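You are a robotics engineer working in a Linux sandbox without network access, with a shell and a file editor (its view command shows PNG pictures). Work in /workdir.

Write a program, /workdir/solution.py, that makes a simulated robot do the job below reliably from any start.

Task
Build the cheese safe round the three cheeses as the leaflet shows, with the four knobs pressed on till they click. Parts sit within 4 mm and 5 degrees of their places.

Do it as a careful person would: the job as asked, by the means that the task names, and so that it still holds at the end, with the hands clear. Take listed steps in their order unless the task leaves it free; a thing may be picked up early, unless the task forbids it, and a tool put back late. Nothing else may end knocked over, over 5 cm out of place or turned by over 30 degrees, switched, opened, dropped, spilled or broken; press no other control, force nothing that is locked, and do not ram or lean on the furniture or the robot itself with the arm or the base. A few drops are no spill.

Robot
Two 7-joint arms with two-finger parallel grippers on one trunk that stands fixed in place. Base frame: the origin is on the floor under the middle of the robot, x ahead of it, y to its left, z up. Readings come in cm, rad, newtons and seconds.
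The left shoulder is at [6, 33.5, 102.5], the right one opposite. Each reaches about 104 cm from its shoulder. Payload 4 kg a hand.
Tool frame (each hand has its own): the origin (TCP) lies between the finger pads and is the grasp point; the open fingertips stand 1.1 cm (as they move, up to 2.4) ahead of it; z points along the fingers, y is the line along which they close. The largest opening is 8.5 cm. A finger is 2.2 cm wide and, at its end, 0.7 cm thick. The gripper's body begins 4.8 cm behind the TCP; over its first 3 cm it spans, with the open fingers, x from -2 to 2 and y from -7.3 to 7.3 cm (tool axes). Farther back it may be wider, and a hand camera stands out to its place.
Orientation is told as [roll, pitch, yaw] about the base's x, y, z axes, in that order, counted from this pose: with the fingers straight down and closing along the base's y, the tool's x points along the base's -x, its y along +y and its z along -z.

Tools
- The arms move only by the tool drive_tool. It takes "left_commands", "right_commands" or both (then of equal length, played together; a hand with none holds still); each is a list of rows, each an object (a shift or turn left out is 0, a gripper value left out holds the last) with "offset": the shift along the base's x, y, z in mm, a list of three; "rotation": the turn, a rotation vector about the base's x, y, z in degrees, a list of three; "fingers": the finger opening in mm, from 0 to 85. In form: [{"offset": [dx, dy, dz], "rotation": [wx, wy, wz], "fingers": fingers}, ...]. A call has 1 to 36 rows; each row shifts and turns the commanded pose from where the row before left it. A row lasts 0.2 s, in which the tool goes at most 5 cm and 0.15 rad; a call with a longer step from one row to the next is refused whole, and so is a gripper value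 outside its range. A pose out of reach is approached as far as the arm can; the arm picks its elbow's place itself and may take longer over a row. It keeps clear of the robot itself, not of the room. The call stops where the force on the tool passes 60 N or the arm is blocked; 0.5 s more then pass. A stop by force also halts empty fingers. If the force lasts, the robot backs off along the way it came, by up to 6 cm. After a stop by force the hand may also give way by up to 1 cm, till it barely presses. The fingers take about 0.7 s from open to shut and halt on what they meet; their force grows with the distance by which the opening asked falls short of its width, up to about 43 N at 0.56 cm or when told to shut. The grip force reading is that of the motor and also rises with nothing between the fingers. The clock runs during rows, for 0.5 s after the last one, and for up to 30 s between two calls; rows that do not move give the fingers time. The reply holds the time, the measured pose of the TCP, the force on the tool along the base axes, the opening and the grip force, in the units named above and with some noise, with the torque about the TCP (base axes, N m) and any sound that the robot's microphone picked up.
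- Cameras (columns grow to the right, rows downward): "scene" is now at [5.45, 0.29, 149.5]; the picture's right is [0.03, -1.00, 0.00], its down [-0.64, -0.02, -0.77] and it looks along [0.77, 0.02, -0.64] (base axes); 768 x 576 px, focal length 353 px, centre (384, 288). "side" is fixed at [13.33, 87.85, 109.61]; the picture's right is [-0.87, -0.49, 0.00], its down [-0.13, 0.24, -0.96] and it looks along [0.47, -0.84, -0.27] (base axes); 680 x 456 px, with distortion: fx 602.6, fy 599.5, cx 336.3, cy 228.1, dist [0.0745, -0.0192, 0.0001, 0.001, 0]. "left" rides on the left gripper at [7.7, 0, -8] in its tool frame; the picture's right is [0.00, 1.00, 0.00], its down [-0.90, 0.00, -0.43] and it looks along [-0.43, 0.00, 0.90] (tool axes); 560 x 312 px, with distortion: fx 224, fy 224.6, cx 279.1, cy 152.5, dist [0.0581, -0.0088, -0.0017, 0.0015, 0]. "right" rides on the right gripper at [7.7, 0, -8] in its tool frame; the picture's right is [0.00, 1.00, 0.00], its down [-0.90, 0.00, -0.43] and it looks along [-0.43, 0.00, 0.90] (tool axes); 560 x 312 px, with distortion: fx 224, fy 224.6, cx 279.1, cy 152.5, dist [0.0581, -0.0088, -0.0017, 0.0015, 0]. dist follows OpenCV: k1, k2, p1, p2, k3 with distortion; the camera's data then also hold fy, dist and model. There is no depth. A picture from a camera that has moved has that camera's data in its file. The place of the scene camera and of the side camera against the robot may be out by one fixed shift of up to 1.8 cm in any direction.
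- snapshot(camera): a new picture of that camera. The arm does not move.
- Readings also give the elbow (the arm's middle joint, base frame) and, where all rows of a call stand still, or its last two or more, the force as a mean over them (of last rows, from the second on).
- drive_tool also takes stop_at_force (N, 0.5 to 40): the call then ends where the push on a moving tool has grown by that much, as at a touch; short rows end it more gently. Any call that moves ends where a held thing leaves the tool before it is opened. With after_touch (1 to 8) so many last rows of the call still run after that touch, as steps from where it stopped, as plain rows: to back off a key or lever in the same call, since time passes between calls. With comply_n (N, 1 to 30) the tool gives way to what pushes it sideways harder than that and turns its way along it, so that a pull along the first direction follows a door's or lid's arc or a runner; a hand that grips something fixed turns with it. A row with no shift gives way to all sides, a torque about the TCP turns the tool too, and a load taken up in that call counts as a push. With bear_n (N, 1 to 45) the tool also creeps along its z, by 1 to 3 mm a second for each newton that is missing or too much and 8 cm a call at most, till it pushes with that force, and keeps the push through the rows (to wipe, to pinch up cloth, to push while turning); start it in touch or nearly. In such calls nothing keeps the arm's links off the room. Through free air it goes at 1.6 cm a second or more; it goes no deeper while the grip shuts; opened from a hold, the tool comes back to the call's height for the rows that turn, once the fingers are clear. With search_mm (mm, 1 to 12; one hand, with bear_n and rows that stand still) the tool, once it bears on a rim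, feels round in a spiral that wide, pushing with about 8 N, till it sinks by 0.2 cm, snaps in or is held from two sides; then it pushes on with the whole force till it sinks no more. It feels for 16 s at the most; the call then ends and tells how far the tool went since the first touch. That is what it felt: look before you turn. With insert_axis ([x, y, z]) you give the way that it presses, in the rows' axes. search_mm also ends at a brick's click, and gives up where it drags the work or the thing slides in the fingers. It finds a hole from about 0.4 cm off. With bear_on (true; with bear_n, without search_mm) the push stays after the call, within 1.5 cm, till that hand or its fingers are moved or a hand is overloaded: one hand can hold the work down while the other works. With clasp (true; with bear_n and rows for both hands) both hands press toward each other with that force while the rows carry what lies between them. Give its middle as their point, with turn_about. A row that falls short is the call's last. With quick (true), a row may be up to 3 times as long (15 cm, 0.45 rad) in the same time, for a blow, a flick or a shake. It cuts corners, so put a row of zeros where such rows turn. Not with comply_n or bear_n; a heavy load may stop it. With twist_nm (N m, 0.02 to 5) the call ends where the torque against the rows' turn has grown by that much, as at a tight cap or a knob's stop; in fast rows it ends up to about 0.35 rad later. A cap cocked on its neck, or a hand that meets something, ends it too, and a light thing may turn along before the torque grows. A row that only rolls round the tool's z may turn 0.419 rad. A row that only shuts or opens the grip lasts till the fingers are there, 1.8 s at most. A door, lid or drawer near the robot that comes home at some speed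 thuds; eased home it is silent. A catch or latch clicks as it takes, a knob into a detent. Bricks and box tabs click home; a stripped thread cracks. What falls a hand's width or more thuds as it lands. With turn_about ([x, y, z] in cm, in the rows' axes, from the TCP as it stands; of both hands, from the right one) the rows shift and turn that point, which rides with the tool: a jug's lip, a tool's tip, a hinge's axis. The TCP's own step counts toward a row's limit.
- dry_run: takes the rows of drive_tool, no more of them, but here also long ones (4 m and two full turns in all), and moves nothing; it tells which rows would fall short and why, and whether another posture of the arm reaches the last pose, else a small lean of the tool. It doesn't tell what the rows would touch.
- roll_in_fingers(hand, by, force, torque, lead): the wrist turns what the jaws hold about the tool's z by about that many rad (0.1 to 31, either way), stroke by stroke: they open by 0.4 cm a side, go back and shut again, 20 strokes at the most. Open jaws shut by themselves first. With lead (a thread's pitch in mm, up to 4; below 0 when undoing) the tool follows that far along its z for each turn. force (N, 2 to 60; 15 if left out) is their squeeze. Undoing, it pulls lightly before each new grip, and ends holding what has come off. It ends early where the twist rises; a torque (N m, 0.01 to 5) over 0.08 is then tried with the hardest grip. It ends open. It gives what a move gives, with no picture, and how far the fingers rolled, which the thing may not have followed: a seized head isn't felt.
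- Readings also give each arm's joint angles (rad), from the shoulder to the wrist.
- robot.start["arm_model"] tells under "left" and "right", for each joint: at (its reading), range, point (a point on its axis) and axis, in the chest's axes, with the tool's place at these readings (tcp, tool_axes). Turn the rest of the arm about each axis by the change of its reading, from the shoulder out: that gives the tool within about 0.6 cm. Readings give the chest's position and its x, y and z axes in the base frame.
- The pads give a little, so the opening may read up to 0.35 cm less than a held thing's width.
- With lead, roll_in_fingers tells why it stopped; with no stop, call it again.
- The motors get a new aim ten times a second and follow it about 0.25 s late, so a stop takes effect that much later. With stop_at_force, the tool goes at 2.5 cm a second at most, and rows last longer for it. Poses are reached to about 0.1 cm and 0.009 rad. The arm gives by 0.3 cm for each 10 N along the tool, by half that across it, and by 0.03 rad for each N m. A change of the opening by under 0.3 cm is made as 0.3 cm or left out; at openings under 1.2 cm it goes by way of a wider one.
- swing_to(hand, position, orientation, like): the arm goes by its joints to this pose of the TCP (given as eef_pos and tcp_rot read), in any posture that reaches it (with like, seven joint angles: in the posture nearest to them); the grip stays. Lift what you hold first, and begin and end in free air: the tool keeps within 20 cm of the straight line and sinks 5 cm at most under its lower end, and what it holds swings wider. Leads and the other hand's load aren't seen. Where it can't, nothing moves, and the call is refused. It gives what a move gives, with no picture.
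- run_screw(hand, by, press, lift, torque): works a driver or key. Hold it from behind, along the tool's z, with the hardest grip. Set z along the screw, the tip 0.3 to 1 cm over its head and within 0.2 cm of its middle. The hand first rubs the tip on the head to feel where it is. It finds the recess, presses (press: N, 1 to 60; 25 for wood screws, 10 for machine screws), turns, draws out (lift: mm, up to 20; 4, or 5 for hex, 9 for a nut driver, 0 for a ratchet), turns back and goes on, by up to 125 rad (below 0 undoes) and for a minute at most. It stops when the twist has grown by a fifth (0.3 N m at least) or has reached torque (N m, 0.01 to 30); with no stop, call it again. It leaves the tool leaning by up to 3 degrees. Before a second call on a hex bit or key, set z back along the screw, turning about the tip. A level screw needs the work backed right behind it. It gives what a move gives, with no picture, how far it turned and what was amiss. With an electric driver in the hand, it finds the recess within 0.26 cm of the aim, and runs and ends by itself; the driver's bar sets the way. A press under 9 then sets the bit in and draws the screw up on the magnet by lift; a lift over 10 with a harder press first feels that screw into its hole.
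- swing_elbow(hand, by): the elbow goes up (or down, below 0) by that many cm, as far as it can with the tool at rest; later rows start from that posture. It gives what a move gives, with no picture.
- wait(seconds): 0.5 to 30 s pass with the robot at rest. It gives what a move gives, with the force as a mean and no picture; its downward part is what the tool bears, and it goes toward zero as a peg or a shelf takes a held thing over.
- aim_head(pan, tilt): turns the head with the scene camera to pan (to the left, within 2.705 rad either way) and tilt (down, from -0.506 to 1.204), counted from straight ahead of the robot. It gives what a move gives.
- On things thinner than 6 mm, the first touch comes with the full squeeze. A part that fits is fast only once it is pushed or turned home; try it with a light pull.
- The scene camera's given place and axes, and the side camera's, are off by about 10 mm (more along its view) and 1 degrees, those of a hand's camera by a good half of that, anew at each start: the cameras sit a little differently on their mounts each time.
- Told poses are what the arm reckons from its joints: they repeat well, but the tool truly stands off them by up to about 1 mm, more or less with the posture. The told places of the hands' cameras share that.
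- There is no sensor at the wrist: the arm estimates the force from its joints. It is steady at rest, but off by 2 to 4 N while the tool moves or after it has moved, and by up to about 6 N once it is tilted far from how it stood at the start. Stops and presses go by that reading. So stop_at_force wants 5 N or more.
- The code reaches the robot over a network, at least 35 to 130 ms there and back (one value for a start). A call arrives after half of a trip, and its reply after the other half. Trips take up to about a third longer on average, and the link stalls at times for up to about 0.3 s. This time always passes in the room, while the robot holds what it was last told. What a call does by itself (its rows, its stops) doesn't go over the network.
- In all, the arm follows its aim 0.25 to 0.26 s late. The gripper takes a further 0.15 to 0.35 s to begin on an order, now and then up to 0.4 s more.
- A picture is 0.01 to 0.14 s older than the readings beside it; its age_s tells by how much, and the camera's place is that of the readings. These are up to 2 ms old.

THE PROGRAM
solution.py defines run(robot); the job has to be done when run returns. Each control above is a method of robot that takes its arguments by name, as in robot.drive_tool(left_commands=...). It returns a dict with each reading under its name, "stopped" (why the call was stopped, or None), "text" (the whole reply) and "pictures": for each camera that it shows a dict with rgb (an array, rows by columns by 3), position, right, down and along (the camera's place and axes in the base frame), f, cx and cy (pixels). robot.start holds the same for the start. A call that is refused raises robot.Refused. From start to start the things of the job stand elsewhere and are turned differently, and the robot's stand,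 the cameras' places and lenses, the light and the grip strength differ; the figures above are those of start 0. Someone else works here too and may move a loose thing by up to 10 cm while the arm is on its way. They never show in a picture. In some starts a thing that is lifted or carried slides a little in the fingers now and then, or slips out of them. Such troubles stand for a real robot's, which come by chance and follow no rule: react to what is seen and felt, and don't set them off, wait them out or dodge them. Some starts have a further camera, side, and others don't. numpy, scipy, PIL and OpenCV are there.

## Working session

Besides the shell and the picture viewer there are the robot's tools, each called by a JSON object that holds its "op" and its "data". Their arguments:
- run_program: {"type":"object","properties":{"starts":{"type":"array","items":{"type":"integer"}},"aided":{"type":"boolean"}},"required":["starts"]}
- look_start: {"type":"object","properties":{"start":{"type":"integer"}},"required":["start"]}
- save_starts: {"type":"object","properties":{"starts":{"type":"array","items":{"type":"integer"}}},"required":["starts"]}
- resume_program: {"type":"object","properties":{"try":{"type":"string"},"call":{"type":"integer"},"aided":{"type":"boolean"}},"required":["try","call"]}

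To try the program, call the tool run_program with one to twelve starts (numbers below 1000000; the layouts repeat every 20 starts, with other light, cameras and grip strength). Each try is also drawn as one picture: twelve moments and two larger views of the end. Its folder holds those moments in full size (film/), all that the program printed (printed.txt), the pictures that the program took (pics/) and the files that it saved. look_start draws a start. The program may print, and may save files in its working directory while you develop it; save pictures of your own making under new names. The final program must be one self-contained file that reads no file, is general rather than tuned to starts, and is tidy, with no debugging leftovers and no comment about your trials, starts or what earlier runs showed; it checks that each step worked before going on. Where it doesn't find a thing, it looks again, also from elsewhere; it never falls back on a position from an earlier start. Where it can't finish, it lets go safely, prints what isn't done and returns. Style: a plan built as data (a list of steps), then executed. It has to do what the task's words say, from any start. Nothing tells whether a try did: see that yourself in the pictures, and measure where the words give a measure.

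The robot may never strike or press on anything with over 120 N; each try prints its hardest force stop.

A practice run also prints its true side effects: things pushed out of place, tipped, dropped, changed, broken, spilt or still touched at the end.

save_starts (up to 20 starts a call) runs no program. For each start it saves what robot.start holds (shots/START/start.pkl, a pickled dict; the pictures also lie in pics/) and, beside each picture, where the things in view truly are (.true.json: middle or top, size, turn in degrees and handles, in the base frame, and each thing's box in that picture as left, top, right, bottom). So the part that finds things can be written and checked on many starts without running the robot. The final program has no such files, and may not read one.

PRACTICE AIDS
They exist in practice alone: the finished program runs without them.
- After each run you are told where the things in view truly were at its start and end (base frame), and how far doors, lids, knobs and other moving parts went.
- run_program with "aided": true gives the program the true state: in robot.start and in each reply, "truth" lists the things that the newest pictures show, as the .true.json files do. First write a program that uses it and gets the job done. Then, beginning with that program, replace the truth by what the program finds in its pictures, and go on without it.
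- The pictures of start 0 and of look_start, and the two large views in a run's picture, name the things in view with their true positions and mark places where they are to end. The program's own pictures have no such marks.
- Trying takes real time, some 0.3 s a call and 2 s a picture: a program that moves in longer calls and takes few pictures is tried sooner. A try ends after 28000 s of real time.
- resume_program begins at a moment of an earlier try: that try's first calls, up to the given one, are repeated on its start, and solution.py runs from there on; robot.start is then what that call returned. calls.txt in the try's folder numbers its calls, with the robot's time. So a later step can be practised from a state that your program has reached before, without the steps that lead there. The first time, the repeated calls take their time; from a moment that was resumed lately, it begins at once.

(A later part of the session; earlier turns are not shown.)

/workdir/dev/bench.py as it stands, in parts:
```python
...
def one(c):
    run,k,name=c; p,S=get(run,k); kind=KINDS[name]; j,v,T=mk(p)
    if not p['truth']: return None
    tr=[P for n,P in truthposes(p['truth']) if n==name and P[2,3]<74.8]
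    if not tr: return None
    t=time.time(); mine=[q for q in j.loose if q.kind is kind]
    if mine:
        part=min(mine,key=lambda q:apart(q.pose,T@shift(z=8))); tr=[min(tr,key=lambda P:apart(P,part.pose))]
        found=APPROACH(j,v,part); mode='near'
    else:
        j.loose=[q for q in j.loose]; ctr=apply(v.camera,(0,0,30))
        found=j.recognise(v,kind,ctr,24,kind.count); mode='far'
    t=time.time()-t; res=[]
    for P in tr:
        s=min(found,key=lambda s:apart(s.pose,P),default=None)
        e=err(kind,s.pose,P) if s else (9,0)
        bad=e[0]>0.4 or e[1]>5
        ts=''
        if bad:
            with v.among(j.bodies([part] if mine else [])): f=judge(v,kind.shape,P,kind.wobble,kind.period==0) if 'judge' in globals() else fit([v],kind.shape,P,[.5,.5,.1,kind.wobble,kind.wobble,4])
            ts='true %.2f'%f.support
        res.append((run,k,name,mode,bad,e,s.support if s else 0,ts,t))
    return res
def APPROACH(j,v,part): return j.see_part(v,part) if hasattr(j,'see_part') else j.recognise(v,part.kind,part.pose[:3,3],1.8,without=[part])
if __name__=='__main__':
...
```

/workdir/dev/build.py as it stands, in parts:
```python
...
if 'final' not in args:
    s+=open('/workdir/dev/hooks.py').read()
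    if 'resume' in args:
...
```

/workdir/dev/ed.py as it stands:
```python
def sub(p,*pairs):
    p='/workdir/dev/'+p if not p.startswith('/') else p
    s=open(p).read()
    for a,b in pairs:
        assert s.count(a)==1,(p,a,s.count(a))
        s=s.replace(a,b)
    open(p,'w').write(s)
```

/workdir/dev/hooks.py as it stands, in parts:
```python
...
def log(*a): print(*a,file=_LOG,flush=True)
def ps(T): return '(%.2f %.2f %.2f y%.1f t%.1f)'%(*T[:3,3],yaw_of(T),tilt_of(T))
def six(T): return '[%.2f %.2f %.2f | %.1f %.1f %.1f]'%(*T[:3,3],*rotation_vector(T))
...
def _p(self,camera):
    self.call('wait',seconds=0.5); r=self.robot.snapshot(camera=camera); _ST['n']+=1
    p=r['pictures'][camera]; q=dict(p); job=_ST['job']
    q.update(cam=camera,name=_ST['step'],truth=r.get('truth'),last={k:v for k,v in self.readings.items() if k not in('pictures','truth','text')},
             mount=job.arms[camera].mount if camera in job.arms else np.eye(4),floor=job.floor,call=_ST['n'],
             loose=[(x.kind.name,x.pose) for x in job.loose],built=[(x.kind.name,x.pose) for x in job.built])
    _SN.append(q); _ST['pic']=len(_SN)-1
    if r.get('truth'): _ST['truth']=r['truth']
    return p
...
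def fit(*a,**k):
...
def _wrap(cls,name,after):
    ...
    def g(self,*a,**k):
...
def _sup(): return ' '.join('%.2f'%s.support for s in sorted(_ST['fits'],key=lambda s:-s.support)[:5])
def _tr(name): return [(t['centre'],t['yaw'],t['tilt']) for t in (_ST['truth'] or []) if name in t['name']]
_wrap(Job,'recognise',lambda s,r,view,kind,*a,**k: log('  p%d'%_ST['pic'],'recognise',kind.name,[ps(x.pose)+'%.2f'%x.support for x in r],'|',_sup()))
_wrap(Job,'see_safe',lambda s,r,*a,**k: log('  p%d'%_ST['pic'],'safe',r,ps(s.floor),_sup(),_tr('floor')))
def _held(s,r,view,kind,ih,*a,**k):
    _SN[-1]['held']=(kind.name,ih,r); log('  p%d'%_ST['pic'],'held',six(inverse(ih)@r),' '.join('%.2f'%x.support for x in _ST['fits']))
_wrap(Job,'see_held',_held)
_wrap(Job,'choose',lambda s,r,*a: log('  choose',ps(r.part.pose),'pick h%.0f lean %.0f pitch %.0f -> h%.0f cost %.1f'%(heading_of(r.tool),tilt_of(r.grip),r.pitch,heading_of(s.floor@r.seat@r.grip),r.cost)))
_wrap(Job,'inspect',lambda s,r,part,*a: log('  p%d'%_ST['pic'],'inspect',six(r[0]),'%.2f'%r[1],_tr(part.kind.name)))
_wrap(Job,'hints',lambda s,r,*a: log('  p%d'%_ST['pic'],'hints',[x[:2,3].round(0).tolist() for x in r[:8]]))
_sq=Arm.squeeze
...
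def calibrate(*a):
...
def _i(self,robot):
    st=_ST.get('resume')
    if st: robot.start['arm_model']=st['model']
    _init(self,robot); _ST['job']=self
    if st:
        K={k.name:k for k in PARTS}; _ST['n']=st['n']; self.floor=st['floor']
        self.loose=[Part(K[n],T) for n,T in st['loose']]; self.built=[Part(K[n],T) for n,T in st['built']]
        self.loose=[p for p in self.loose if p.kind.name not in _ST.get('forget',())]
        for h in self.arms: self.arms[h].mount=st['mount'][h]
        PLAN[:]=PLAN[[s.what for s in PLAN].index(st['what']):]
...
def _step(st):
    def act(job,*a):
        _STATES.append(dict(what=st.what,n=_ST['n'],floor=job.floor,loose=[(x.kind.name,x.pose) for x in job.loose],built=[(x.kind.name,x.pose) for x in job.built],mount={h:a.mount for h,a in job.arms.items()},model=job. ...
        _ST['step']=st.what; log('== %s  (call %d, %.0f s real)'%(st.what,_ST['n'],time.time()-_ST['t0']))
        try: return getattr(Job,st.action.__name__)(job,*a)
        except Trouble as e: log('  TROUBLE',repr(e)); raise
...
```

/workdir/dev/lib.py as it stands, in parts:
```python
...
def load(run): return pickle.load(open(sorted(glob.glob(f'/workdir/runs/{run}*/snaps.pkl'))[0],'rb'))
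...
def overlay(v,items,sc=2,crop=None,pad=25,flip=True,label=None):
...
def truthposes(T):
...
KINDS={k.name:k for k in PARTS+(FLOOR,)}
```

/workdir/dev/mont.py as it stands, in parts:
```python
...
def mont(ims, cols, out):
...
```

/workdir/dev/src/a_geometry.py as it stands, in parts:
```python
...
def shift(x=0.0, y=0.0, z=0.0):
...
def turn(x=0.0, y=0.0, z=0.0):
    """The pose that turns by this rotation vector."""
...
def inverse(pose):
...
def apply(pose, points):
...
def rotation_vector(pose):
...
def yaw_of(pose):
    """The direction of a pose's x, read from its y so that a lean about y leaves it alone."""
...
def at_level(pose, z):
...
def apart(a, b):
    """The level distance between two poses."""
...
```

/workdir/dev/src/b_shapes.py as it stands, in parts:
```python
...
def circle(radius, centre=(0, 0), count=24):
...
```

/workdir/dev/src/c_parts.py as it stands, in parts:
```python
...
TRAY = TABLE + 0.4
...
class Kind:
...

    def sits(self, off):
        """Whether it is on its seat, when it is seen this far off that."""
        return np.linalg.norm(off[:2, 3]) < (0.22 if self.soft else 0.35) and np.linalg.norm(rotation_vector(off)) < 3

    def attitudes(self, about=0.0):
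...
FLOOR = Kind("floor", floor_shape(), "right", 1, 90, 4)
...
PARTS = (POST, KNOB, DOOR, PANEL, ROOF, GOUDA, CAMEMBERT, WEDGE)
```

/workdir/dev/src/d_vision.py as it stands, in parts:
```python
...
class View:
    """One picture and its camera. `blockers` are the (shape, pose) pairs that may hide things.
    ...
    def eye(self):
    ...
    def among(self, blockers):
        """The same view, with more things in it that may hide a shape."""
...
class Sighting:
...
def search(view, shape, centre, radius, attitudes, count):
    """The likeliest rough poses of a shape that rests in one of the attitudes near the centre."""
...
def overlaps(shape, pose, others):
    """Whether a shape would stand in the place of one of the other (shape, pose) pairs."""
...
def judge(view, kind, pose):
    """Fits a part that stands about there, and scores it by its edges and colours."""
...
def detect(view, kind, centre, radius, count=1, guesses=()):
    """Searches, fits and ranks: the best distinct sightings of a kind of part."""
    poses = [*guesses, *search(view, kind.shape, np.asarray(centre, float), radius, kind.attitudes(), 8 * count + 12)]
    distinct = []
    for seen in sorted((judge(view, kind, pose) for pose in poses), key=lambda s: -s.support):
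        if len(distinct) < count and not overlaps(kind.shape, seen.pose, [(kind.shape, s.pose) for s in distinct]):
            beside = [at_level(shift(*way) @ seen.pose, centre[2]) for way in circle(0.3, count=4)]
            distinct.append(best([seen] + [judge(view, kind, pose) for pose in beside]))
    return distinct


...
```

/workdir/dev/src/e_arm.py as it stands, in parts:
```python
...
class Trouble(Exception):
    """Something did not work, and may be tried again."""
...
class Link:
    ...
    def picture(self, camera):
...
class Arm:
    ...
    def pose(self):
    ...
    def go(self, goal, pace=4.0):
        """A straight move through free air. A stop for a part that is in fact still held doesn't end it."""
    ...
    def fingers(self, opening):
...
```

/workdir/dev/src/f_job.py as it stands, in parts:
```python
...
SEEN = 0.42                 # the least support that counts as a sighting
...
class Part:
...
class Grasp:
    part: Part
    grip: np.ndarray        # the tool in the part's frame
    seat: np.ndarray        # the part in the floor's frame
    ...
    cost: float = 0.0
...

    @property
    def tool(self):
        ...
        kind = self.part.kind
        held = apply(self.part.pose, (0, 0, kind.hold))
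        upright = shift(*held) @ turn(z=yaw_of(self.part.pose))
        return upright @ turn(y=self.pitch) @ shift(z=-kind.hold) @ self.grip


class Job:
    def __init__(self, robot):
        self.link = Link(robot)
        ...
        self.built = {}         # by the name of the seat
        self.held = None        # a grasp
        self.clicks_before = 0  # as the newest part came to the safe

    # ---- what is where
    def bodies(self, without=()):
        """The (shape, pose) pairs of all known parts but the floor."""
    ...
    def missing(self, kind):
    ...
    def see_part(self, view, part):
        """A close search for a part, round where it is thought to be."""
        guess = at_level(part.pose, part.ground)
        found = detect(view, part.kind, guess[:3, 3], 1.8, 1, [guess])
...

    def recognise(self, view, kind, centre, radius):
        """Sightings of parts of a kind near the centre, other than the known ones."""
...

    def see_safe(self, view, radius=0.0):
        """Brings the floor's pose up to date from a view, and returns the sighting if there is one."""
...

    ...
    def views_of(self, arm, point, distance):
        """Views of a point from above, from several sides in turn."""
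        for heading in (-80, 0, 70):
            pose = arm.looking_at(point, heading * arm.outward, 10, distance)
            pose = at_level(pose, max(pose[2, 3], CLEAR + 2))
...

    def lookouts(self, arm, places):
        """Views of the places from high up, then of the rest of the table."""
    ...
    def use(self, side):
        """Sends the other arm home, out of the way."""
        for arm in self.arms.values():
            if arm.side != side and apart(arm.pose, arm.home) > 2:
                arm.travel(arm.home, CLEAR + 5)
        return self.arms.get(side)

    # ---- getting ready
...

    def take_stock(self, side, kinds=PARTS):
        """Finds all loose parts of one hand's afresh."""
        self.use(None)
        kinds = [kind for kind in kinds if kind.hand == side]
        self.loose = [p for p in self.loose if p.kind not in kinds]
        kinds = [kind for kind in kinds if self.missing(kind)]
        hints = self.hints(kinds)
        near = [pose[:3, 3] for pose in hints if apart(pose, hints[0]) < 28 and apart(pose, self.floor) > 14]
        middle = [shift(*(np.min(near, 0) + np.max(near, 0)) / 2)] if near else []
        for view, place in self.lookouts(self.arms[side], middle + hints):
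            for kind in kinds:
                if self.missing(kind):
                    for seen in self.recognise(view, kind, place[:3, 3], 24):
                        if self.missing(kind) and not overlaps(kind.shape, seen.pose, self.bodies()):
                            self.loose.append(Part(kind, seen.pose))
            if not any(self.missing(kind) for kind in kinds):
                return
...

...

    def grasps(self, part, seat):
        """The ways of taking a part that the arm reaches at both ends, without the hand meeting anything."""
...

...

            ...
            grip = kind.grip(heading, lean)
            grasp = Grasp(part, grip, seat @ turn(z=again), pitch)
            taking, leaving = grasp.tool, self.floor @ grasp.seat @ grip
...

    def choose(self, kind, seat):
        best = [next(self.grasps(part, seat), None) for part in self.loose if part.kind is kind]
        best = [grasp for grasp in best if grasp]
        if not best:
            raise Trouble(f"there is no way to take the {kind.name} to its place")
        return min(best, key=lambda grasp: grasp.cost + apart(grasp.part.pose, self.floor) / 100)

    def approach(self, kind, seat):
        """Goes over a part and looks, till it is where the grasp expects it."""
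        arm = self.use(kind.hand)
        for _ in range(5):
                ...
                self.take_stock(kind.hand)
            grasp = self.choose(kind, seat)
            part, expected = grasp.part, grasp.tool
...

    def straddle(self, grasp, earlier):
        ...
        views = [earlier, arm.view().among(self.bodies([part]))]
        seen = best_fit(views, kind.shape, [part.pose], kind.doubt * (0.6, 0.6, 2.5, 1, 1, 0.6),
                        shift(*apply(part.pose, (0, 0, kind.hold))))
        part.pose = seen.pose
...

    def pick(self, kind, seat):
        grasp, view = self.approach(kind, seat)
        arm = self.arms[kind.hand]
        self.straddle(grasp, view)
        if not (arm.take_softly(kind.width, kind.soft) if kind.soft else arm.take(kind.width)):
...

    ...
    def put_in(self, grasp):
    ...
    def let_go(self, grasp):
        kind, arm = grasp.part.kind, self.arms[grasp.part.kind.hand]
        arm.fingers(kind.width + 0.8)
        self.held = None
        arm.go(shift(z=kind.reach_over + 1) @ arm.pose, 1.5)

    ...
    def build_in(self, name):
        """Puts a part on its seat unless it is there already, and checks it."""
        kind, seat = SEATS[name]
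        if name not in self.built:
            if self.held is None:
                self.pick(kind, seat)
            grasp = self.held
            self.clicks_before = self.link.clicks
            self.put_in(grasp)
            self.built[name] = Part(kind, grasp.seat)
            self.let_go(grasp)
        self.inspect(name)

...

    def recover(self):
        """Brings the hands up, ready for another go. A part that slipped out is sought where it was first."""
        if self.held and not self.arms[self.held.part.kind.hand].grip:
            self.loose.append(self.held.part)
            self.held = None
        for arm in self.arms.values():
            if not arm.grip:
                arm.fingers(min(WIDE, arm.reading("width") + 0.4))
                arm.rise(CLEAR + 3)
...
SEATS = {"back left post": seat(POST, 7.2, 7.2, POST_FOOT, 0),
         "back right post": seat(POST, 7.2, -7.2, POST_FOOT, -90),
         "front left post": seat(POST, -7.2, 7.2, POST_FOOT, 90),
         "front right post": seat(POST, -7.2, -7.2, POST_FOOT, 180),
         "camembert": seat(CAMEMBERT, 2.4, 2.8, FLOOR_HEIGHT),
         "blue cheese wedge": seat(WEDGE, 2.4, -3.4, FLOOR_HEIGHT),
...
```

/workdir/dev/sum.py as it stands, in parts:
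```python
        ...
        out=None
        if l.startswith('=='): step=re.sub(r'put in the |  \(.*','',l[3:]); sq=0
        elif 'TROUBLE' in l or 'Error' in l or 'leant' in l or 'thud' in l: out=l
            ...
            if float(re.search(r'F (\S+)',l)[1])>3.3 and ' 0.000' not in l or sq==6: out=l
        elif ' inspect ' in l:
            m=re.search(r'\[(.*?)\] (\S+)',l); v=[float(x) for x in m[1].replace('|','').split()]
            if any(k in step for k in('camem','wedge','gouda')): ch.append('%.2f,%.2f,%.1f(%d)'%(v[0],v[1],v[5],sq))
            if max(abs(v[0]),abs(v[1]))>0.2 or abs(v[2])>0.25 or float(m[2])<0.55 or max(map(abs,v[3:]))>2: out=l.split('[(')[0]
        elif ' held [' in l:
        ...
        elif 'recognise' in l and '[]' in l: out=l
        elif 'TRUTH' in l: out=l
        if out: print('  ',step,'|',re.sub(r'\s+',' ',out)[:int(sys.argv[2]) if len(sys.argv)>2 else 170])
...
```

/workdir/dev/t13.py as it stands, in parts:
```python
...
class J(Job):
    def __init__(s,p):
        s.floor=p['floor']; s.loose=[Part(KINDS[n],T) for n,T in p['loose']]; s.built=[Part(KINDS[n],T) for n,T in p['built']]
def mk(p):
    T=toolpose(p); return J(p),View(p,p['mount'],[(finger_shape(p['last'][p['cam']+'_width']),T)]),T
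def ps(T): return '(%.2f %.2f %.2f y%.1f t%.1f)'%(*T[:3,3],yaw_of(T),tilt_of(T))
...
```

```bash
cd /workdir && python3 - <<'E'
import sys,re; sys.path.insert(0,'dev')
from ed import sub
sub('src/f_job.py',
('''    part: Part
    grip:''','''    name: str               # of the seat that the part is taken for
    part: Part
    grip:'''),
('''    def grasps(self, part, seat):''','''    def grasps(self, part, name):'''),
('Grasp(part, grip, seat @ turn(z=again), pitch)','Grasp(name, part, grip, SEATS[name][1] @ turn(z=again), pitch)'),
('''    def choose(self, kind, seat):
        best = [next(self.grasps(part, seat), None) for part in self.loose if part.kind is kind]
        best = [grasp for grasp in best if grasp]
        if not best:
            raise Trouble(f"there is no way to take the {kind.name} to its place")
        return min(best, key''','''    def choose(self, name):
        options = [next(self.grasps(part, name), None) for part in self.loose if part.kind is SEATS[name][0]]
        if not any(options):
            raise Trouble(f"there is no way to take the {name} to its place")
        return min(filter(None, options), key'''),
('''    def approach(self, kind, seat):
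        """Goes over a part and looks, till it is where the grasp expects it."""
''','''    def approach(self, name):
        """Goes over a part and looks, till it is where the grasp expects it."""
        kind = SEATS[name][0]
'''),('self.choose(kind, seat)','self.choose(name)'),
('''    def pick(self, kind, seat):
        grasp, view = self.approach(kind, seat)
        arm = self.arms[kind.hand]
''','''    def pick(self, name):
        grasp, view = self.approach(name)
        kind, arm = grasp.part.kind, self.arms[grasp.part.kind.hand]
'''),
('''        kind, seat = SEATS[name]
        if name not in self.built:
            if self.held is None:
                self.pick(kind, seat)
            grasp = self.held
            self.clicks_before = self.link.clicks
            self.put_in(grasp)
            self.built[name] = Part(kind, grasp.seat)
            self.let_go(grasp)
''','''        if name not in self.built:
            if self.held is None:
                self.pick(name)
            grasp = self.held
            self.clicks_before = self.link.clicks
            self.put_in(grasp)
            self.built[name] = Part(grasp.part.kind, grasp.seat)
            self.let_go(grasp)
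'''),
('''        if self.held and not self.arms[self.held.part.kind.hand].grip:
            self.loose.append(self.held.part)
            self.held = None
        for arm in self.arms.values():
            if not arm.grip:
''','''        for arm in self.arms.values():
            if not arm.grip:
                if self.held and self.held.part.kind.hand == arm.side:
                    self.note_slip(self.held, arm)
'''),
('''    def recover(self):
        """Brings the hands up, ready for another go. A part that slipped out is sought where it was first."""
''','''    def note_slip(self, grasp, arm):
        """A part that slipped out is first sought on its seat, if it was over that, or else where it came from."""
        self.held = None
        if apart(arm.pose @ grasp.in_hand, self.floor @ grasp.seat) < 1:
            self.built[grasp.name] = Part(grasp.part.kind, grasp.seat)
        else:
            self.loose.append(grasp.part)

    def recover(self):
        """Brings the empty hands up, ready for another go."""
'''),
('''        arm.fingers(kind.width + 0.8)
        self.held = None
''','''        self.held = None
        arm.fingers(kind.width + 0.8)
'''))
sub('src/c_parts.py',('''        return np.linalg.norm(off[:2, 3]) < (0.22 if self.soft else 0.35) and np.linalg.norm(rotation_vector(off)) < 3
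''','''        return (np.linalg.norm(off[:2, 3]) < (0.22 if self.soft else 0.35) and abs(off[2, 3]) < 0.45 and
                np.linalg.norm(rotation_vector(off)) < 3)
'''))
sub('hooks.py',
("mount=job.arms[camera].mount if camera in job.arms else np.eye(4)","mount=job.arms[camera].mount if camera in job.arms else None"),
("built=[(x.kind.name,x.pose) for x in job.built])\n    _SN","built=[(x.kind.name,x.pose) for x in job.built.values()])\n    _SN"),
("built=[(x.kind.name,x.pose) for x in job.built],mount","built={n:x.pose for n,x in job.built.items()},mount"),
("self.built=[Part(K[n],T) for n,T in st['built']]","self.built={n:Part(SEATS[n][0],T) for n,T in st['built'].items()}"),
("""_wrap(Job,'recognise',lambda s,r,view,kind,*a,**k: log('  p%d'%_ST['pic'],'recognise',kind.name,[ps(x.pose)+'%.2f'%x.support for x in r],'|',_sup()))
""","""def _caller(): return [f.function for f in _insp.stack(0) if f.function in('recognise','approach','inspect','straddle','seek')][:1]
_wrap(Job,'recognise',lambda s,r,view,kind,*a,**k: log('  p%d'%_ST['pic'],'recognise',kind.name,[ps(x.pose)+'%.2f'%x.support for x in r]))
def _part(s,r,view,part):
    c=_caller()
    if c==['approach']: log('  p%d'%_ST['pic'],'near',part.kind.name,*([six(inverse(part.pose)@r[0].pose),'%.2f'%r[0].support,ps(r[0].pose)] if r else ['NONE',_sup()]))
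    if c==['inspect']: log('  p%d'%_ST['pic'],'inspect',*([six(inverse(part.pose)@r[0].pose),'%.2f'%r[0].support] if r else ['NONE',_sup()]))
_wrap(Job,'see_part',_part)
_bf=best_fit
def best_fit(views,shape,poses,*a):
    r=_bf(views,shape,poses,*a)
    if len(views)>1: log('  p%d'%_ST['pic'],'twoview',six(inverse(poses[0])@r.pose),'%.2f'%r.support,ps(r.pose))
    return r
"""),
("'safe',r,ps","'safe',bool(r),ps"),
("' '.join('%.2f'%x.support for x in _ST['fits']))","'%.2f'%_ST['fits'][0].support,'%.2f'%max(x.support for x in _ST['fits']))"),
("""_wrap(Job,'inspect',lambda s,r,part,*a: log('  p%d'%_ST['pic'],'inspect',six(r[0]),'%.2f'%r[1],_tr(part.kind.name)))
""","""def _slip(s,r,g,arm):
    log('  SLIP',g.name,'tool',ps(arm.pose),'picked',ps(g.part.pose)); s.link.picture(arm.side); log('  TRUTH',_tr(g.part.kind.name))
_wrap(Job,'note_slip',_slip)
"""))
sub('t13.py',("s.built=[Part(KINDS[n],T) for n,T in p['built']]","s.built={k:Part(KINDS[n],T) for k,(n,T) in enumerate(p['built'])}"),("View(p,p['mount'],","View(p,None if p['mount'] is None or np.allclose(p['mount'],np.eye(4)) else p['mount'],"))
sub('bench.py',("r'\\s+p(\\d+) recognise (\\w+)'","r'\\s+p(\\d+) (?:recognise|near) (\\w+)'"),("j.recognise(v,kind,ctr,24,kind.count)","j.recognise(v,kind,ctr,24)"),
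("with v.among(j.bodies([part] if mine else [])): f=judge(v,kind.shape,P,kind.wobble,kind.period==0) if 'judge' in globals() else fit([v],kind.shape,P,[.5,.5,.1,kind.wobble,kind.wobble,4])","f=judge(v.among(j.bodies([part] if mine else [])),kind,P)"),
("return j.see_part(v,part) if hasattr(j,'see_part') else j.recognise(v,part.kind,part.pose[:3,3],1.8,without=[part])","return j.see_part(v.among(j.bodies([part])),part)"))
s=open('dev/sum.py').read()
s=s.replace("'TRUTH' in l: out=l","'TRUTH' in l or 'SLIP' in l: out=l").replace("        elif ' inspect ' in l:","""        elif 'NONE' in l: out=l
        elif ' near ' in l or 'twoview' in l:
            m=re.search(r'\\[(.*?)\\] (\\S+)',l); v=[float(x) for x in m[1].replace('|','').split()]
            if max(map(abs,v[:3]))>(0.6 if 'near' in l else 0.25) or float(m[2])<0.55 or max(map(abs,v[3:]))>4: out=l
        elif ' inspect ' in l:""").replace("put in the |","(stand|set down|slide in|put on|press on) the |").replace("abs(v[2])>0.25","abs(v[2])>0.3").replace("if any(k in step for k in('camem','wedge','gouda')):","if any(k in step for k in('camem','wedge','gouda')) and 'check' not in step:")
open('dev/sum.py','w').write(s)
E
python3 dev/build.py && OMP_NUM_THREADS=1 python3 dev/bench.py all 024 028 019
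cat > dev/t15.py <<'E'
import sys; sys.path.insert(0,'/workdir/dev')
from t13 import *
S=load('028_start17'); views=[];poses=[]
for k in range(8,20):
    p=S[k]; j,v,T=mk(p); t=time.time(); s=j.see_safe(v,12); print(k,s and (ps(s.pose),round(s.support,2)),'%.1f'%(time.time()-t))
    if k<14: views.append(v); poses.append(fit([v],FLOOR.shape,s.pose,[1,1,1,1,1,2]).pose)
m,f,u=calibrate(views,FLOOR.shape,poses); print(m[:3,3],rotation_vector(m),ps(f),u)
E
python3 dev/t15.py
```

```text
1587 lines
024_start3 15 post far err 5.20 90 sup 0.82 true 0.84
024_start5 15 panel far err 1.63 0 sup 0.71 true 0.65
028_start10 59 door near err 2.35 1 sup 0.63 true 0.80
028_start5 67 knob near err 5.21 0 sup 0.77 true 0.82
post near 40 bad 0 sup min 0.65 med 0.79 err med 0.11 max 0.20 yaw max 2.5 t 0.2
post far 36 bad 1 sup min 0.69 med 0.77 err med 0.13 max 0.26 yaw max 1.9 t 1.1
knob near 13 bad 1 sup min 0.68 med 0.78 err med 0.06 max 0.18 yaw max 0.0 t 0.0
knob far 27 bad 0 sup min 0.53 med 0.70 err med 0.16 max 0.30 yaw max 0.0 t 0.2
door near 10 bad 1 sup min 0.71 med 0.78 err med 0.05 max 0.14 yaw max 0.8 t 0.2
door far 9 bad 0 sup min 0.50 med 0.93 err med 0.11 max 0.23 yaw max 1.1 t 0.5
panel near 14 bad 0 sup min 0.82 med 0.90 err med 0.08 max 0.15 yaw max 0.7 t 0.3
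panel far 27 bad 1 sup min 0.71 med 0.90 err med 0.09 max 0.22 yaw max 1.1 t 1.2
roof near 5 bad 0 sup min 0.79 med 0.80 err med 0.10 max 0.13 yaw max 0.4 t 0.7
roof far 12 bad 0 sup min 0.82 med 0.89 err med 0.08 max 0.17 yaw max 0.5 t 2.2
gouda near 10 bad 0 sup min 0.66 med 0.89 err med 0.09 max 0.26 yaw max 1.5 t 0.3
gouda far 12 bad 0 sup min 0.66 med 0.84 err med 0.11 max 0.24 yaw max 1.5 t 0.5
camembert near 8 bad 0 sup min 0.64 med 0.79 err med 0.10 max 0.24 yaw max 0.0 t 0.1
camembert far 8 bad 0 sup min 0.72 med 0.84 err med 0.11 max 0.22 yaw max 0.0 t 0.2
wedge near 8 bad 0 sup min 0.75 med 0.78 err med 0.06 max 0.22 yaw max 0.7 t 0.3
wedge far 9 bad 0 sup min 0.68 med 0.83 err med 0.09 max 0.16 yaw max 0.8 t 2.1
8 ('(48.48 -10.02 75.48 y-21.9 t0.0)', np.float64(0.92)) 0.3
9 ('(48.83 -9.54 75.65 y-21.9 t0.0)', np.float64(0.89)) 0.3
10 ('(49.52 -9.41 75.54 y-21.9 t0.0)', np.float64(0.87)) 0.3
11 ('(48.70 -9.39 75.67 y-22.0 t0.0)', np.float64(0.89)) 0.3
12 ('(49.27 -8.45 75.36 y-21.9 t0.0)', np.float64(0.9)) 0.5
13 ('(48.62 -8.79 75.62 y-21.9 t0.0)', np.float64(0.85)) 0.3
14 ('(48.48 -10.03 75.51 y-22.0 t0.0)', np.float64(0.89)) 0.3
15 ('(48.78 -9.54 75.68 y-21.9 t0.0)', np.float64(0.87)) 0.3
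16 ('(49.50 -9.38 75.54 y-21.9 t0.0)', np.float64(0.89)) 0.3
17 ('(48.70 -9.39 75.66 y-22.0 t0.0)', np.float64(0.9)) 0.3
18 ('(49.26 -8.47 75.36 y-21.9 t0.0)', np.float64(0.9)) 0.5
19 ('(48.60 -8.78 75.64 y-22.0 t0.0)', np.float64(0.89)) 0.3
[-0.062  0.209  1.646] [ 0.305 -0.1    0.304] (48.72 -9.30 74.05 y-22.3 t0.0) 0.0266182817358828
```

```bash
cd /workdir && cat > dev/t16.py <<'E'
import sys; sys.path.insert(0,'/workdir/dev')
from t13 import *
ims=[]
for run,k,name,mode in (('024_start5',15,'panel','far'),('028_start10',59,'door','near'),('028_start5',67,'knob','near'),('024_start3',15,'post','far')):
    p=load(run)[k]; j,v,T=mk(p); kind=KINDS[name]
    print(run,[ps(q.pose) for q in j.loose if q.kind is kind],'true',[ps(P) for n,P in truthposes(p['truth']) if n==name])
    if mode=='near':
        part=min([q for q in j.loose if q.kind is kind],key=lambda q:apart(q.pose,T@shift(z=8))); f=j.see_part(v.among(j.bodies([part])),part)
    else: f=j.recognise(v,kind,apply(v.camera,(0,0,30)),24)
    print([ps(s.pose)+'%.2f'%s.support for s in f])
    ims.append(overlay(v,[(kind.shape,s.pose) for s in f],sc=1.35,label=run))
mont(ims,2,'view/a.png')
E
python3 dev/t16.py
```

```text
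024_start5 [] true ['(46.50 -30.30 74.40 y10.0 t0.0)', '(50.40 -29.60 74.40 y10.0 t0.0)', '(54.30 -28.90 74.40 y10.0 t0.0)']
['(50.59 -29.64 74.43 y9.9 t2.0)0.88', '(45.21 -30.25 74.48 y9.9 t6.8)0.91', '(54.81 -30.48 74.41 y10.1 t1.4)0.71']
028_start10 ['(62.80 -30.37 74.57 y9.3 t9.6)'] true ['(61.85 -27.37 74.40 y-5.0 t3.0)']
['(63.85 -28.04 74.52 y-4.3 t10.2)0.63']
028_start5 ['(35.52 -40.01 74.33 y-0.0 t0.0)', '(34.64 -34.87 74.38 y-0.0 t0.0)'] true ['(56.90 6.30 87.80 y7.0 t0.0)', '(55.70 -9.20 87.80 y6.0 t0.0)', '(35.10 -35.00 74.40 y10.0 t0.0)']
['(35.96 -40.14 74.28 y-0.0 t0.0)0.77']
024_start3 [] true ['(44.60 -28.30 74.40 y-79.0 t0.0)', '(45.60 -33.40 74.40 y11.0 t0.0)', '(46.50 -38.60 74.40 y-79.0 t0.0)', '(47.50 -43.70 74.40 y11.0 t0.0)']
['(46.28 -38.58 74.30 y-79.2 t0.4)0.82', '(44.46 -28.20 74.29 y-79.8 t0.4)0.75', '(47.17 -43.68 74.32 y9.8 t0.4)0.74', '(48.04 -41.20 74.43 y-117.1 t3.6)0.56']
```

View /workdir/view/a.png

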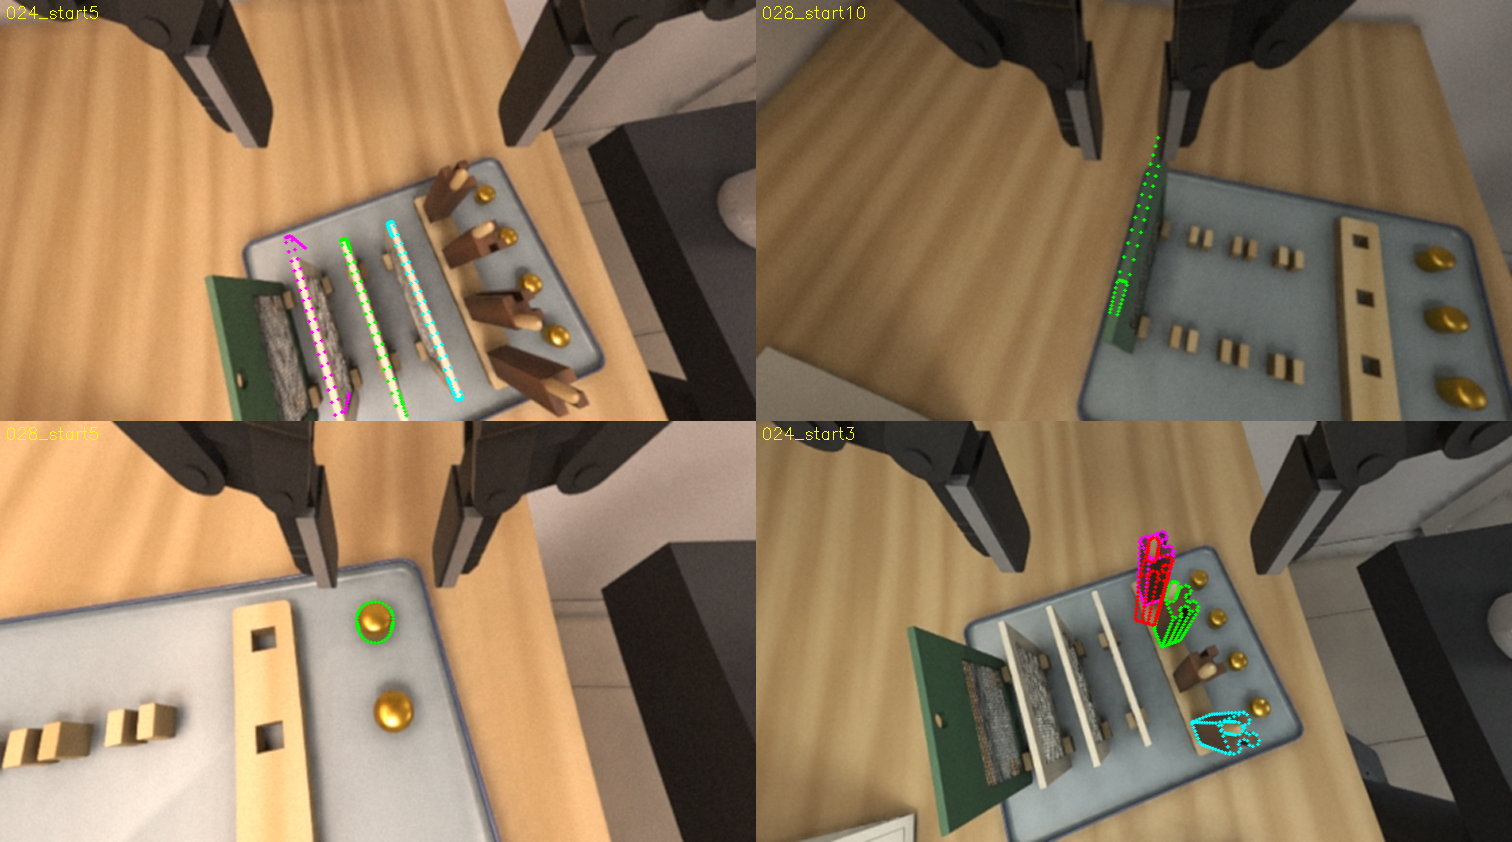

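```bash
cd /workdir && python3 - <<'E'
import sys,re; sys.path.insert(0,'dev')
from ed import sub
sub('src/c_parts.py',('''    def sits(self, off):''','''    def handle(self, pose):
        """The upright frame at the point where the pads take a part that has this pose."""
        return shift(*apply(pose, (0, 0, self.hold))) @ turn(z=yaw_of(pose))

    def sits(self, off):'''))
sub('src/d_vision.py',('at_level(shift(*way) @ seen.pose, centre[2])','at_level(shift(*way) @ kind.handle(seen.pose), centre[2])'))
sub('src/f_job.py',
('''        held = apply(self.part.pose, (0, 0, kind.hold))
        upright = shift(*held) @ turn(z=yaw_of(self.part.pose))
        return upright @ turn''','''        return kind.handle(self.part.pose) @ turn'''),
('guess = at_level(part.pose, part.ground)','guess = at_level(part.kind.handle(part.pose), part.ground)'),
('''kind.doubt * (0.6, 0.6, 2.5, 1, 1, 0.6),
                        shift(*apply(part.pose, (0, 0, kind.hold))))''','''kind.doubt * (0.6, 0.6, 2.5, 1, 1, 0.6), kind.handle(part.pose))'''),
('''    def see_safe(self, view''','''    def agreement(self, views, kind, pose):
        """How well the two best views bear out a sighting; 0 unless both do."""
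        guess = at_level(kind.handle(pose), TRAY)
        again = [judge(view.among(self.bodies()), kind, guess) for view in views]
        supports = sorted(seen.support for seen in again if apart(kind.handle(seen.pose), guess) < 0.9)[-2:]
        return sum(supports) if len(supports) == 2 and supports[0] > SEEN else 0

    def see_safe(self, view'''),
('''    def take_stock(self, side, kinds=PARTS):
        """Finds all loose parts of one hand's afresh."""
        self.use(None)
        kinds = [kind for kind in kinds if kind.hand == side]
        self.loose = [p for p in self.loose if p.kind not in kinds]
        kinds = [kind for kind in kinds if self.missing(kind)]
''','''    def take_stock(self, side):
        """Finds all loose parts of one hand's afresh."""
        self.use(None)
        self.loose = [p for p in self.loose if p.kind.hand != side]
        kinds = [kind for kind in PARTS if kind.hand == side and self.missing(kind)]
'''),
('''        for view, place in self.lookouts(self.arms[side], middle + hints):
            for kind in kinds:
                if self.missing(kind):
                    for seen in self.recognise(view, kind, place[:3, 3], 24):
                        if self.missing(kind) and not overlaps(kind.shape, seen.pose, self.bodies()):
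                            self.loose.append(Part(kind, seen.pose))
''','''        views, poses = [], {kind.name: [] for kind in kinds}
        for view, place in self.lookouts(self.arms[side], middle + hints):
            views.append(view)
            for kind in filter(self.missing, kinds):
                poses[kind.name] += [seen.pose for seen in self.recognise(view, kind, place[:3, 3], 24)]
                ranked = [Sighting(pose, self.agreement(views[-3:], kind, pose)) for pose in poses[kind.name]]
                for seen in sorted(ranked, key=lambda s: -s.support):
                    if seen.support and self.missing(kind) and not overlaps(kind.shape, seen.pose, self.bodies()):
                        self.loose.append(Part(kind, seen.pose))
'''),
('''        for heading in (-80, 0, 70):
''','''        self.rounds += 1
        for heading in np.array([-75, 0, 70]) + 15 * np.sin(2.0 * self.rounds):
'''),
('''        self.held = None        # a grasp
''','''        self.held = None        # a grasp
        self.rounds = 0         # of looking, so that each is from other sides than the last
'''))
sub('hooks.py',("def _part(s,r","_wrap(Job,'take_stock',lambda s,r,side: log('  stock',[x.kind.name+ps(x.kind.handle(x.pose))[:-6] for x in s.loose if x.kind.hand==side]))\ndef _part(s,r"),
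("_wrap(Job,'recognise',lambda s,r,view,kind,*a,**k: log('  p%d'%_ST['pic'],'recognise',kind.name,[ps(x.pose)+'%.2f'%x.support for x in r]))","_wrap(Job,'recognise',lambda s,r,view,kind,*a,**k: log('  p%d'%_ST['pic'],'recognise',kind.name,['%.0f,%.0f:%.2f'%(*x.pose[:2,3],x.support) for x in r]))"),
("six(inverse(part.pose)@r[0].pose),'%.2f'%r[0].support,ps(r[0].pose)]","six(inverse(part.kind.handle(part.pose))@part.kind.handle(r[0].pose)),'%.2f'%r[0].support,ps(r[0].pose)]"),
("six(inverse(poses[0])@r.pose),'%.2f'%r.support,ps(r.pose))","six(inverse(a[1])@r.pose@inverse(poses[0])@a[1] if a[1:] else inverse(poses[0])@r.pose),'%.2f'%r.support,ps(r.pose))"))
E
python3 dev/build.py && OMP_NUM_THREADS=1 python3 dev/bench.py door,panel 024 028 019
```

```text
1600 lines
024_start5 15 panel far err 1.65 0 sup 0.71 true 0.65
028_start10 59 door near err 0.55 0 sup 0.68 true 0.80
door near 10 bad 1 sup min 0.67 med 0.78 err med 0.05 max 0.13 yaw max 0.8 t 0.2
door far 9 bad 0 sup min 0.50 med 0.93 err med 0.11 max 0.22 yaw max 1.1 t 0.5
panel near 14 bad 0 sup min 0.82 med 0.91 err med 0.08 max 0.15 yaw max 0.7 t 0.3
panel far 27 bad 1 sup min 0.71 med 0.90 err med 0.09 max 0.23 yaw max 1.2 t 1.2
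```

```bash
cd /workdir && python3 - <<'E'
import sys,re; sys.path.insert(0,'dev')
from ed import sub
sub('src/d_vision.py',('''            beside = [at_level(shift(*way) @ kind.handle(seen.pose), centre[2]) for way in circle(0.3, count=4)]
''','''            beside = [at_level(kind.handle(seen.pose), centre[2]) @ shift(*way)
                      for way in np.r_[circle(0.3, count=4), circle(0.7, count=4)]]
'''))
E
python3 dev/build.py && OMP_NUM_THREADS=1 python3 dev/bench.py door,panel,knob 024 028 019 | head -5
```

```text
1601 lines
024_start5 15 panel far err 1.65 0 sup 0.71 true 0.65
028_start5 67 knob near err 5.21 0 sup 0.77 true 0.82
knob near 13 bad 1 sup min 0.68 med 0.78 err med 0.06 max 0.18 yaw max 0.0 t 0.1
knob far 27 bad 0 sup min 0.53 med 0.70 err med 0.16 max 0.30 yaw max 0.0 t 0.3
door near 10 bad 0 sup min 0.71 med 0.79 err med 0.06 max 0.15 yaw max 0.8 t 0.2
```

{"op": "run_program", "data": {"starts": [0,3,17,4], "aided": true}}

```text
start 0: the program ran to its end; ended at 1161 s after 831 calls; force stops 0; side effects: none; picture: runs/029_start0/film.png
truly, at the start (base frame, cm): cheese safe floor middle [67.4, 3.0, 75.3], turned -104.0 degrees; grooved post middle [58.7, -20.6, 81.4], turned -92.0 degrees; grooved post middle [58.5, -25.8, 81.4], turned -2.0 degrees; grooved post middle [58.3, -31.0, 81.4], turned -92.0 degrees; grooved post middle [58.2, -36.2, 81.4], turned -2.0 degrees; gauze panel middle [64.5, -28.6, 79.3], turned -92.0 degrees; gauze panel middle [68.5, -28.7, 79.3], turned -92.0 degrees; gauze panel middle [72.5, -28.9, 79.3], turned -92.0 degrees; sliding gauze door middle [76.8, -29.0, 81.1], turned -92.0 degrees; small camembert middle [57.3, 48.2, 75.7], turned -12.0 degrees; blue cheese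 wedge middle [55.6, 40.5, 76.0], turned -12.0 degrees; waxed gouda block middle [54.2, 33.8, 75.7], turned -12.0 degrees; cheese safe roof middle [71.1, 37.8, 76.5], turned -102.0 degrees; brass knob middle [52.5, -20.4, 75.4], turned -92.0 degrees; brass knob middle [52.3, -25.6, 75.4], turned -92.0 degrees; brass knob middle [52.1, -30.8, 75.4], turned -92.0 degrees
truly, at the end (base frame, cm): cheese safe floor middle [56.7, 5.9, 75.3], turned -104.0 degrees; grooved post middle [61.9, -2.8, 81.9], turned -104.0 degrees; grooved post middle [65.4, 11.2, 82.0], turned -14.0 degrees; grooved post middle [51.4, 14.7, 81.9], turned 76.0 degrees; grooved post middle [47.9, 0.7, 82.0], turned 166.0 degrees; gauze panel middle [58.4, 12.9, 81.5], turned -14.0 degrees; gauze panel middle [63.6, 4.3, 81.5], turned -104.0 degrees; gauze panel middle [54.9, -1.0, 81.5], turned -14.0 degrees; sliding gauze door middle [49.7, 7.7, 83.3], turned -104.0 degrees; small camembert middle [59.7, 8.1, 77.9], turned -25.0 degrees; blue cheese wedge middle [58.1, 2.0, 78.2], turned -14.0 degrees; waxed gouda block middle [53.5, 6.7, 77.9], turned 76.0 degrees; cheese safe roof middle [56.7, 5.9, 88.7], turned -104.0 degrees; brass knob middle [66.2, 11.7, 88.9], turned -108.0 degrees; brass knob middle [62.4, -3.5, 88.9], turned -106.0 degrees; brass knob middle [51.0, 15.4, 88.9], turned -105.0 degrees
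The cheese safe is built.

start 3: the program ran to its end; ended at 1110 s after 829 calls; force stops 0; side effects: none; picture: runs/029_start3/film.png
truly, at the start (base frame, cm): cheese safe floor middle [52.3, -6.6, 75.3], turned -86.0 degrees; grooved post middle [44.6, -28.3, 81.4], turned -79.0 degrees; grooved post middle [45.6, -33.4, 81.4], turned 11.0 degrees; grooved post middle [46.5, -38.6, 81.4], turned -79.0 degrees; grooved post middle [47.5, -43.7, 81.4], turned 11.0 degrees; gauze panel middle [52.0, -34.9, 79.3], turned -79.0 degrees; gauze panel middle [56.0, -34.1, 79.3], turned -79.0 degrees; gauze panel middle [59.9, -33.4, 79.3], turned -79.0 degrees; sliding gauze door middle [64.1, -32.6, 81.1], turned -79.0 degrees; small camembert middle [40.4, 35.5, 75.7], turned -7.0 degrees; blue cheese wedge middle [39.5, 27.7, 76.0], turned -7.0 degrees; waxed gouda block middle [38.7, 20.9, 75.7], turned -7.0 degrees; cheese safe roof middle [55.1, 26.4, 76.5], turned -97.0 degrees; brass knob middle [38.5, -29.5, 75.4], turned -79.0 degrees; brass knob middle [39.5, -34.6, 75.4], turned -79.0 degrees; brass knob middle [40.4, -39.7, 75.4], turned -79.0 degrees
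truly, at the end (base frame, cm): cheese safe floor middle [52.3, -6.6, 75.3], turned -86.0 degrees; grooved post middle [60.0, -13.2, 81.9], turned -86.0 degrees; grooved post middle [58.9, 1.2, 81.9], turned 4.0 degrees; grooved post middle [45.7, -14.3, 81.9], turned -176.0 degrees; grooved post middle [44.6, 0.0, 81.9], turned 94.0 degrees; gauze panel middle [52.8, -13.8, 81.5], turned 5.0 degrees; gauze panel middle [51.7, 0.7, 81.5], turned 5.0 degrees; gauze panel middle [59.4, -6.0, 81.5], turned -85.0 degrees; sliding gauze door middle [45.2, -7.2, 83.3], turned -86.0 degrees; small camembert middle [54.5, -3.6, 77.9], turned 1.0 degrees; blue cheese wedge middle [54.9, -9.9, 78.2], turned 5.0 degrees; waxed gouda block middle [49.0, -6.8, 77.9], turned 95.0 degrees; cheese safe roof middle [52.3, -6.6, 88.7], turned -85.0 degrees; brass knob middle [59.5, 1.8, 88.9], turned -76.0 degrees; brass knob middle [60.7, -13.7, 88.9], turned -75.0 degrees; brass knob middle [43.9, 0.6, 88.9], turned -75.0 degrees
The cheese safe is built.

start 17: the program ran to its end; ended at 1037 s after 786 calls; force stops 0; side effects: none; picture: runs/029_start17/film.png
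truly, at the start (base frame, cm): cheese safe floor middle [48.8, -9.3, 75.3], turned -112.0 degrees; grooved post middle [39.5, -31.7, 81.4], turned -96.0 degrees; grooved post middle [38.9, -36.9, 81.4], turned -6.0 degrees; grooved post middle [38.3, -42.0, 81.4], turned -96.0 degrees; grooved post middle [37.8, -47.2, 81.4], turned -6.0 degrees; gauze panel middle [44.7, -40.1, 79.3], turned -96.0 degrees; gauze panel middle [48.7, -40.5, 79.3], turned -96.0 degrees; gauze panel middle [52.6, -41.0, 79.3], turned -96.0 degrees; sliding gauze door middle [56.9, -41.4, 81.1], turned -96.0 degrees; small camembert middle [33.4, 27.9, 75.7], turned -3.0 degrees; blue cheese wedge middle [33.0, 20.1, 76.0], turned -3.0 degrees; waxed gouda block middle [32.6, 13.2, 75.7], turned -3.0 degrees; cheese safe roof middle [48.7, 19.7, 76.5], turned -93.0 degrees; brass knob middle [33.3, -31.0, 75.4], turned -96.0 degrees; brass knob middle [32.7, -36.2, 75.4], turned -96.0 degrees; brass knob middle [32.2, -41.4, 75.4], turned -96.0 degrees
truly, at the end (base frame, cm): cheese safe floor middle [48.8, -9.3, 75.3], turned -112.0 degrees; grooved post middle [52.8, -18.7, 81.9], turned -112.0 degrees; grooved post middle [58.2, -5.3, 81.9], turned -22.0 degrees; grooved post middle [39.5, -13.3, 81.9], turned 159.0 degrees; grooved post middle [44.8, 0.1, 81.9], turned 68.0 degrees; gauze panel middle [51.5, -2.7, 81.5], turned -22.0 degrees; gauze panel middle [55.5, -12.0, 81.5], turned -112.0 degrees; gauze panel middle [46.1, -15.9, 81.5], turned -22.0 degrees; sliding gauze door middle [42.1, -6.6, 83.3], turned -112.0 degrees; small camembert middle [52.2, -7.6, 77.9], turned 96.0 degrees; blue cheese wedge middle [49.8, -13.4, 78.2], turned -22.0 degrees; waxed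 gouda block middle [45.7, -8.1, 77.9], turned 69.0 degrees; cheese safe roof middle [48.9, -9.3, 88.7], turned -112.0 degrees; brass knob middle [59.0, -5.0, 88.9], turned -89.0 degrees; brass knob middle [44.5, 0.9, 88.9], turned -62.0 degrees; brass knob middle [38.7, -13.6, 88.9], turned -119.0 degrees
The cheese safe is built.

start 4: the program ran to its end; ended at 926 s after 707 calls; force stops 0; side effects: none; picture: runs/029_start4/film.png
truly, at the start (base frame, cm): cheese safe floor middle [68.9, -6.2, 75.3], turned -88.0 degrees; grooved post middle [59.1, -27.3, 81.4], turned -97.0 degrees; grooved post middle [58.5, -32.5, 81.4], turned -7.0 degrees; grooved post middle [57.9, -37.6, 81.4], turned -97.0 degrees; grooved post middle [57.3, -42.8, 81.4], turned -7.0 degrees; gauze panel middle [64.2, -35.8, 79.3], turned -97.0 degrees; gauze panel middle [68.2, -36.2, 79.3], turned -97.0 degrees; gauze panel middle [72.2, -36.7, 79.3], turned -97.0 degrees; sliding gauze door middle [76.4, -37.2, 81.1], turned -97.0 degrees; small camembert middle [58.0, 35.5, 75.7], turned -19.0 degrees; blue cheese wedge middle [55.5, 28.1, 76.0], turned -19.0 degrees; waxed gouda block middle [53.3, 21.5, 75.7], turned -19.0 degrees; cheese safe roof middle [70.5, 23.5, 76.5], turned -109.0 degrees; brass knob middle [52.9, -26.6, 75.4], turned -97.0 degrees; brass knob middle [52.3, -31.8, 75.4], turned -97.0 degrees; brass knob middle [51.7, -36.9, 75.4], turned -97.0 degrees
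truly, at the end (base frame, cm): cheese safe floor middle [59.4, -6.3, 75.3], turned -88.0 degrees; grooved post middle [66.4, 1.1, 81.9], turned 2.0 degrees; grooved post middle [52.0, 0.7, 81.9], turned 91.0 degrees; grooved post middle [66.7, -13.3, 81.9], turned -88.0 degrees; grooved post middle [52.4, -13.8, 82.0], turned -178.0 degrees; gauze panel middle [59.2, 0.8, 81.5], turned -178.0 degrees; gauze panel middle [66.5, -6.1, 81.5], turned -89.0 degrees; gauze panel middle [59.5, -13.5, 81.5], turned -178.0 degrees; sliding gauze door middle [52.2, -6.5, 83.3], turned -89.0 degrees; small camembert middle [61.8, -3.5, 77.9], turned -17.0 degrees; blue cheese wedge middle [61.8, -9.7, 78.2], turned 2.0 degrees; waxed gouda block middle [55.9, -6.5, 77.9], turned 92.0 degrees; cheese safe roof middle [59.4, -6.3, 88.7], turned -88.0 degrees; brass knob middle [66.9, 1.7, 88.9], turned -95.0 degrees; brass knob middle [55.8, -34.1, 75.4], turned -107.0 degrees; brass knob middle [53.1, -37.2, 75.4], turned -96.0 degrees
Stopped: the fingers met something on their way to the knob. Not done: press on the back right knob; press on the front left knob; press on the front right knob; take the hands clear
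```

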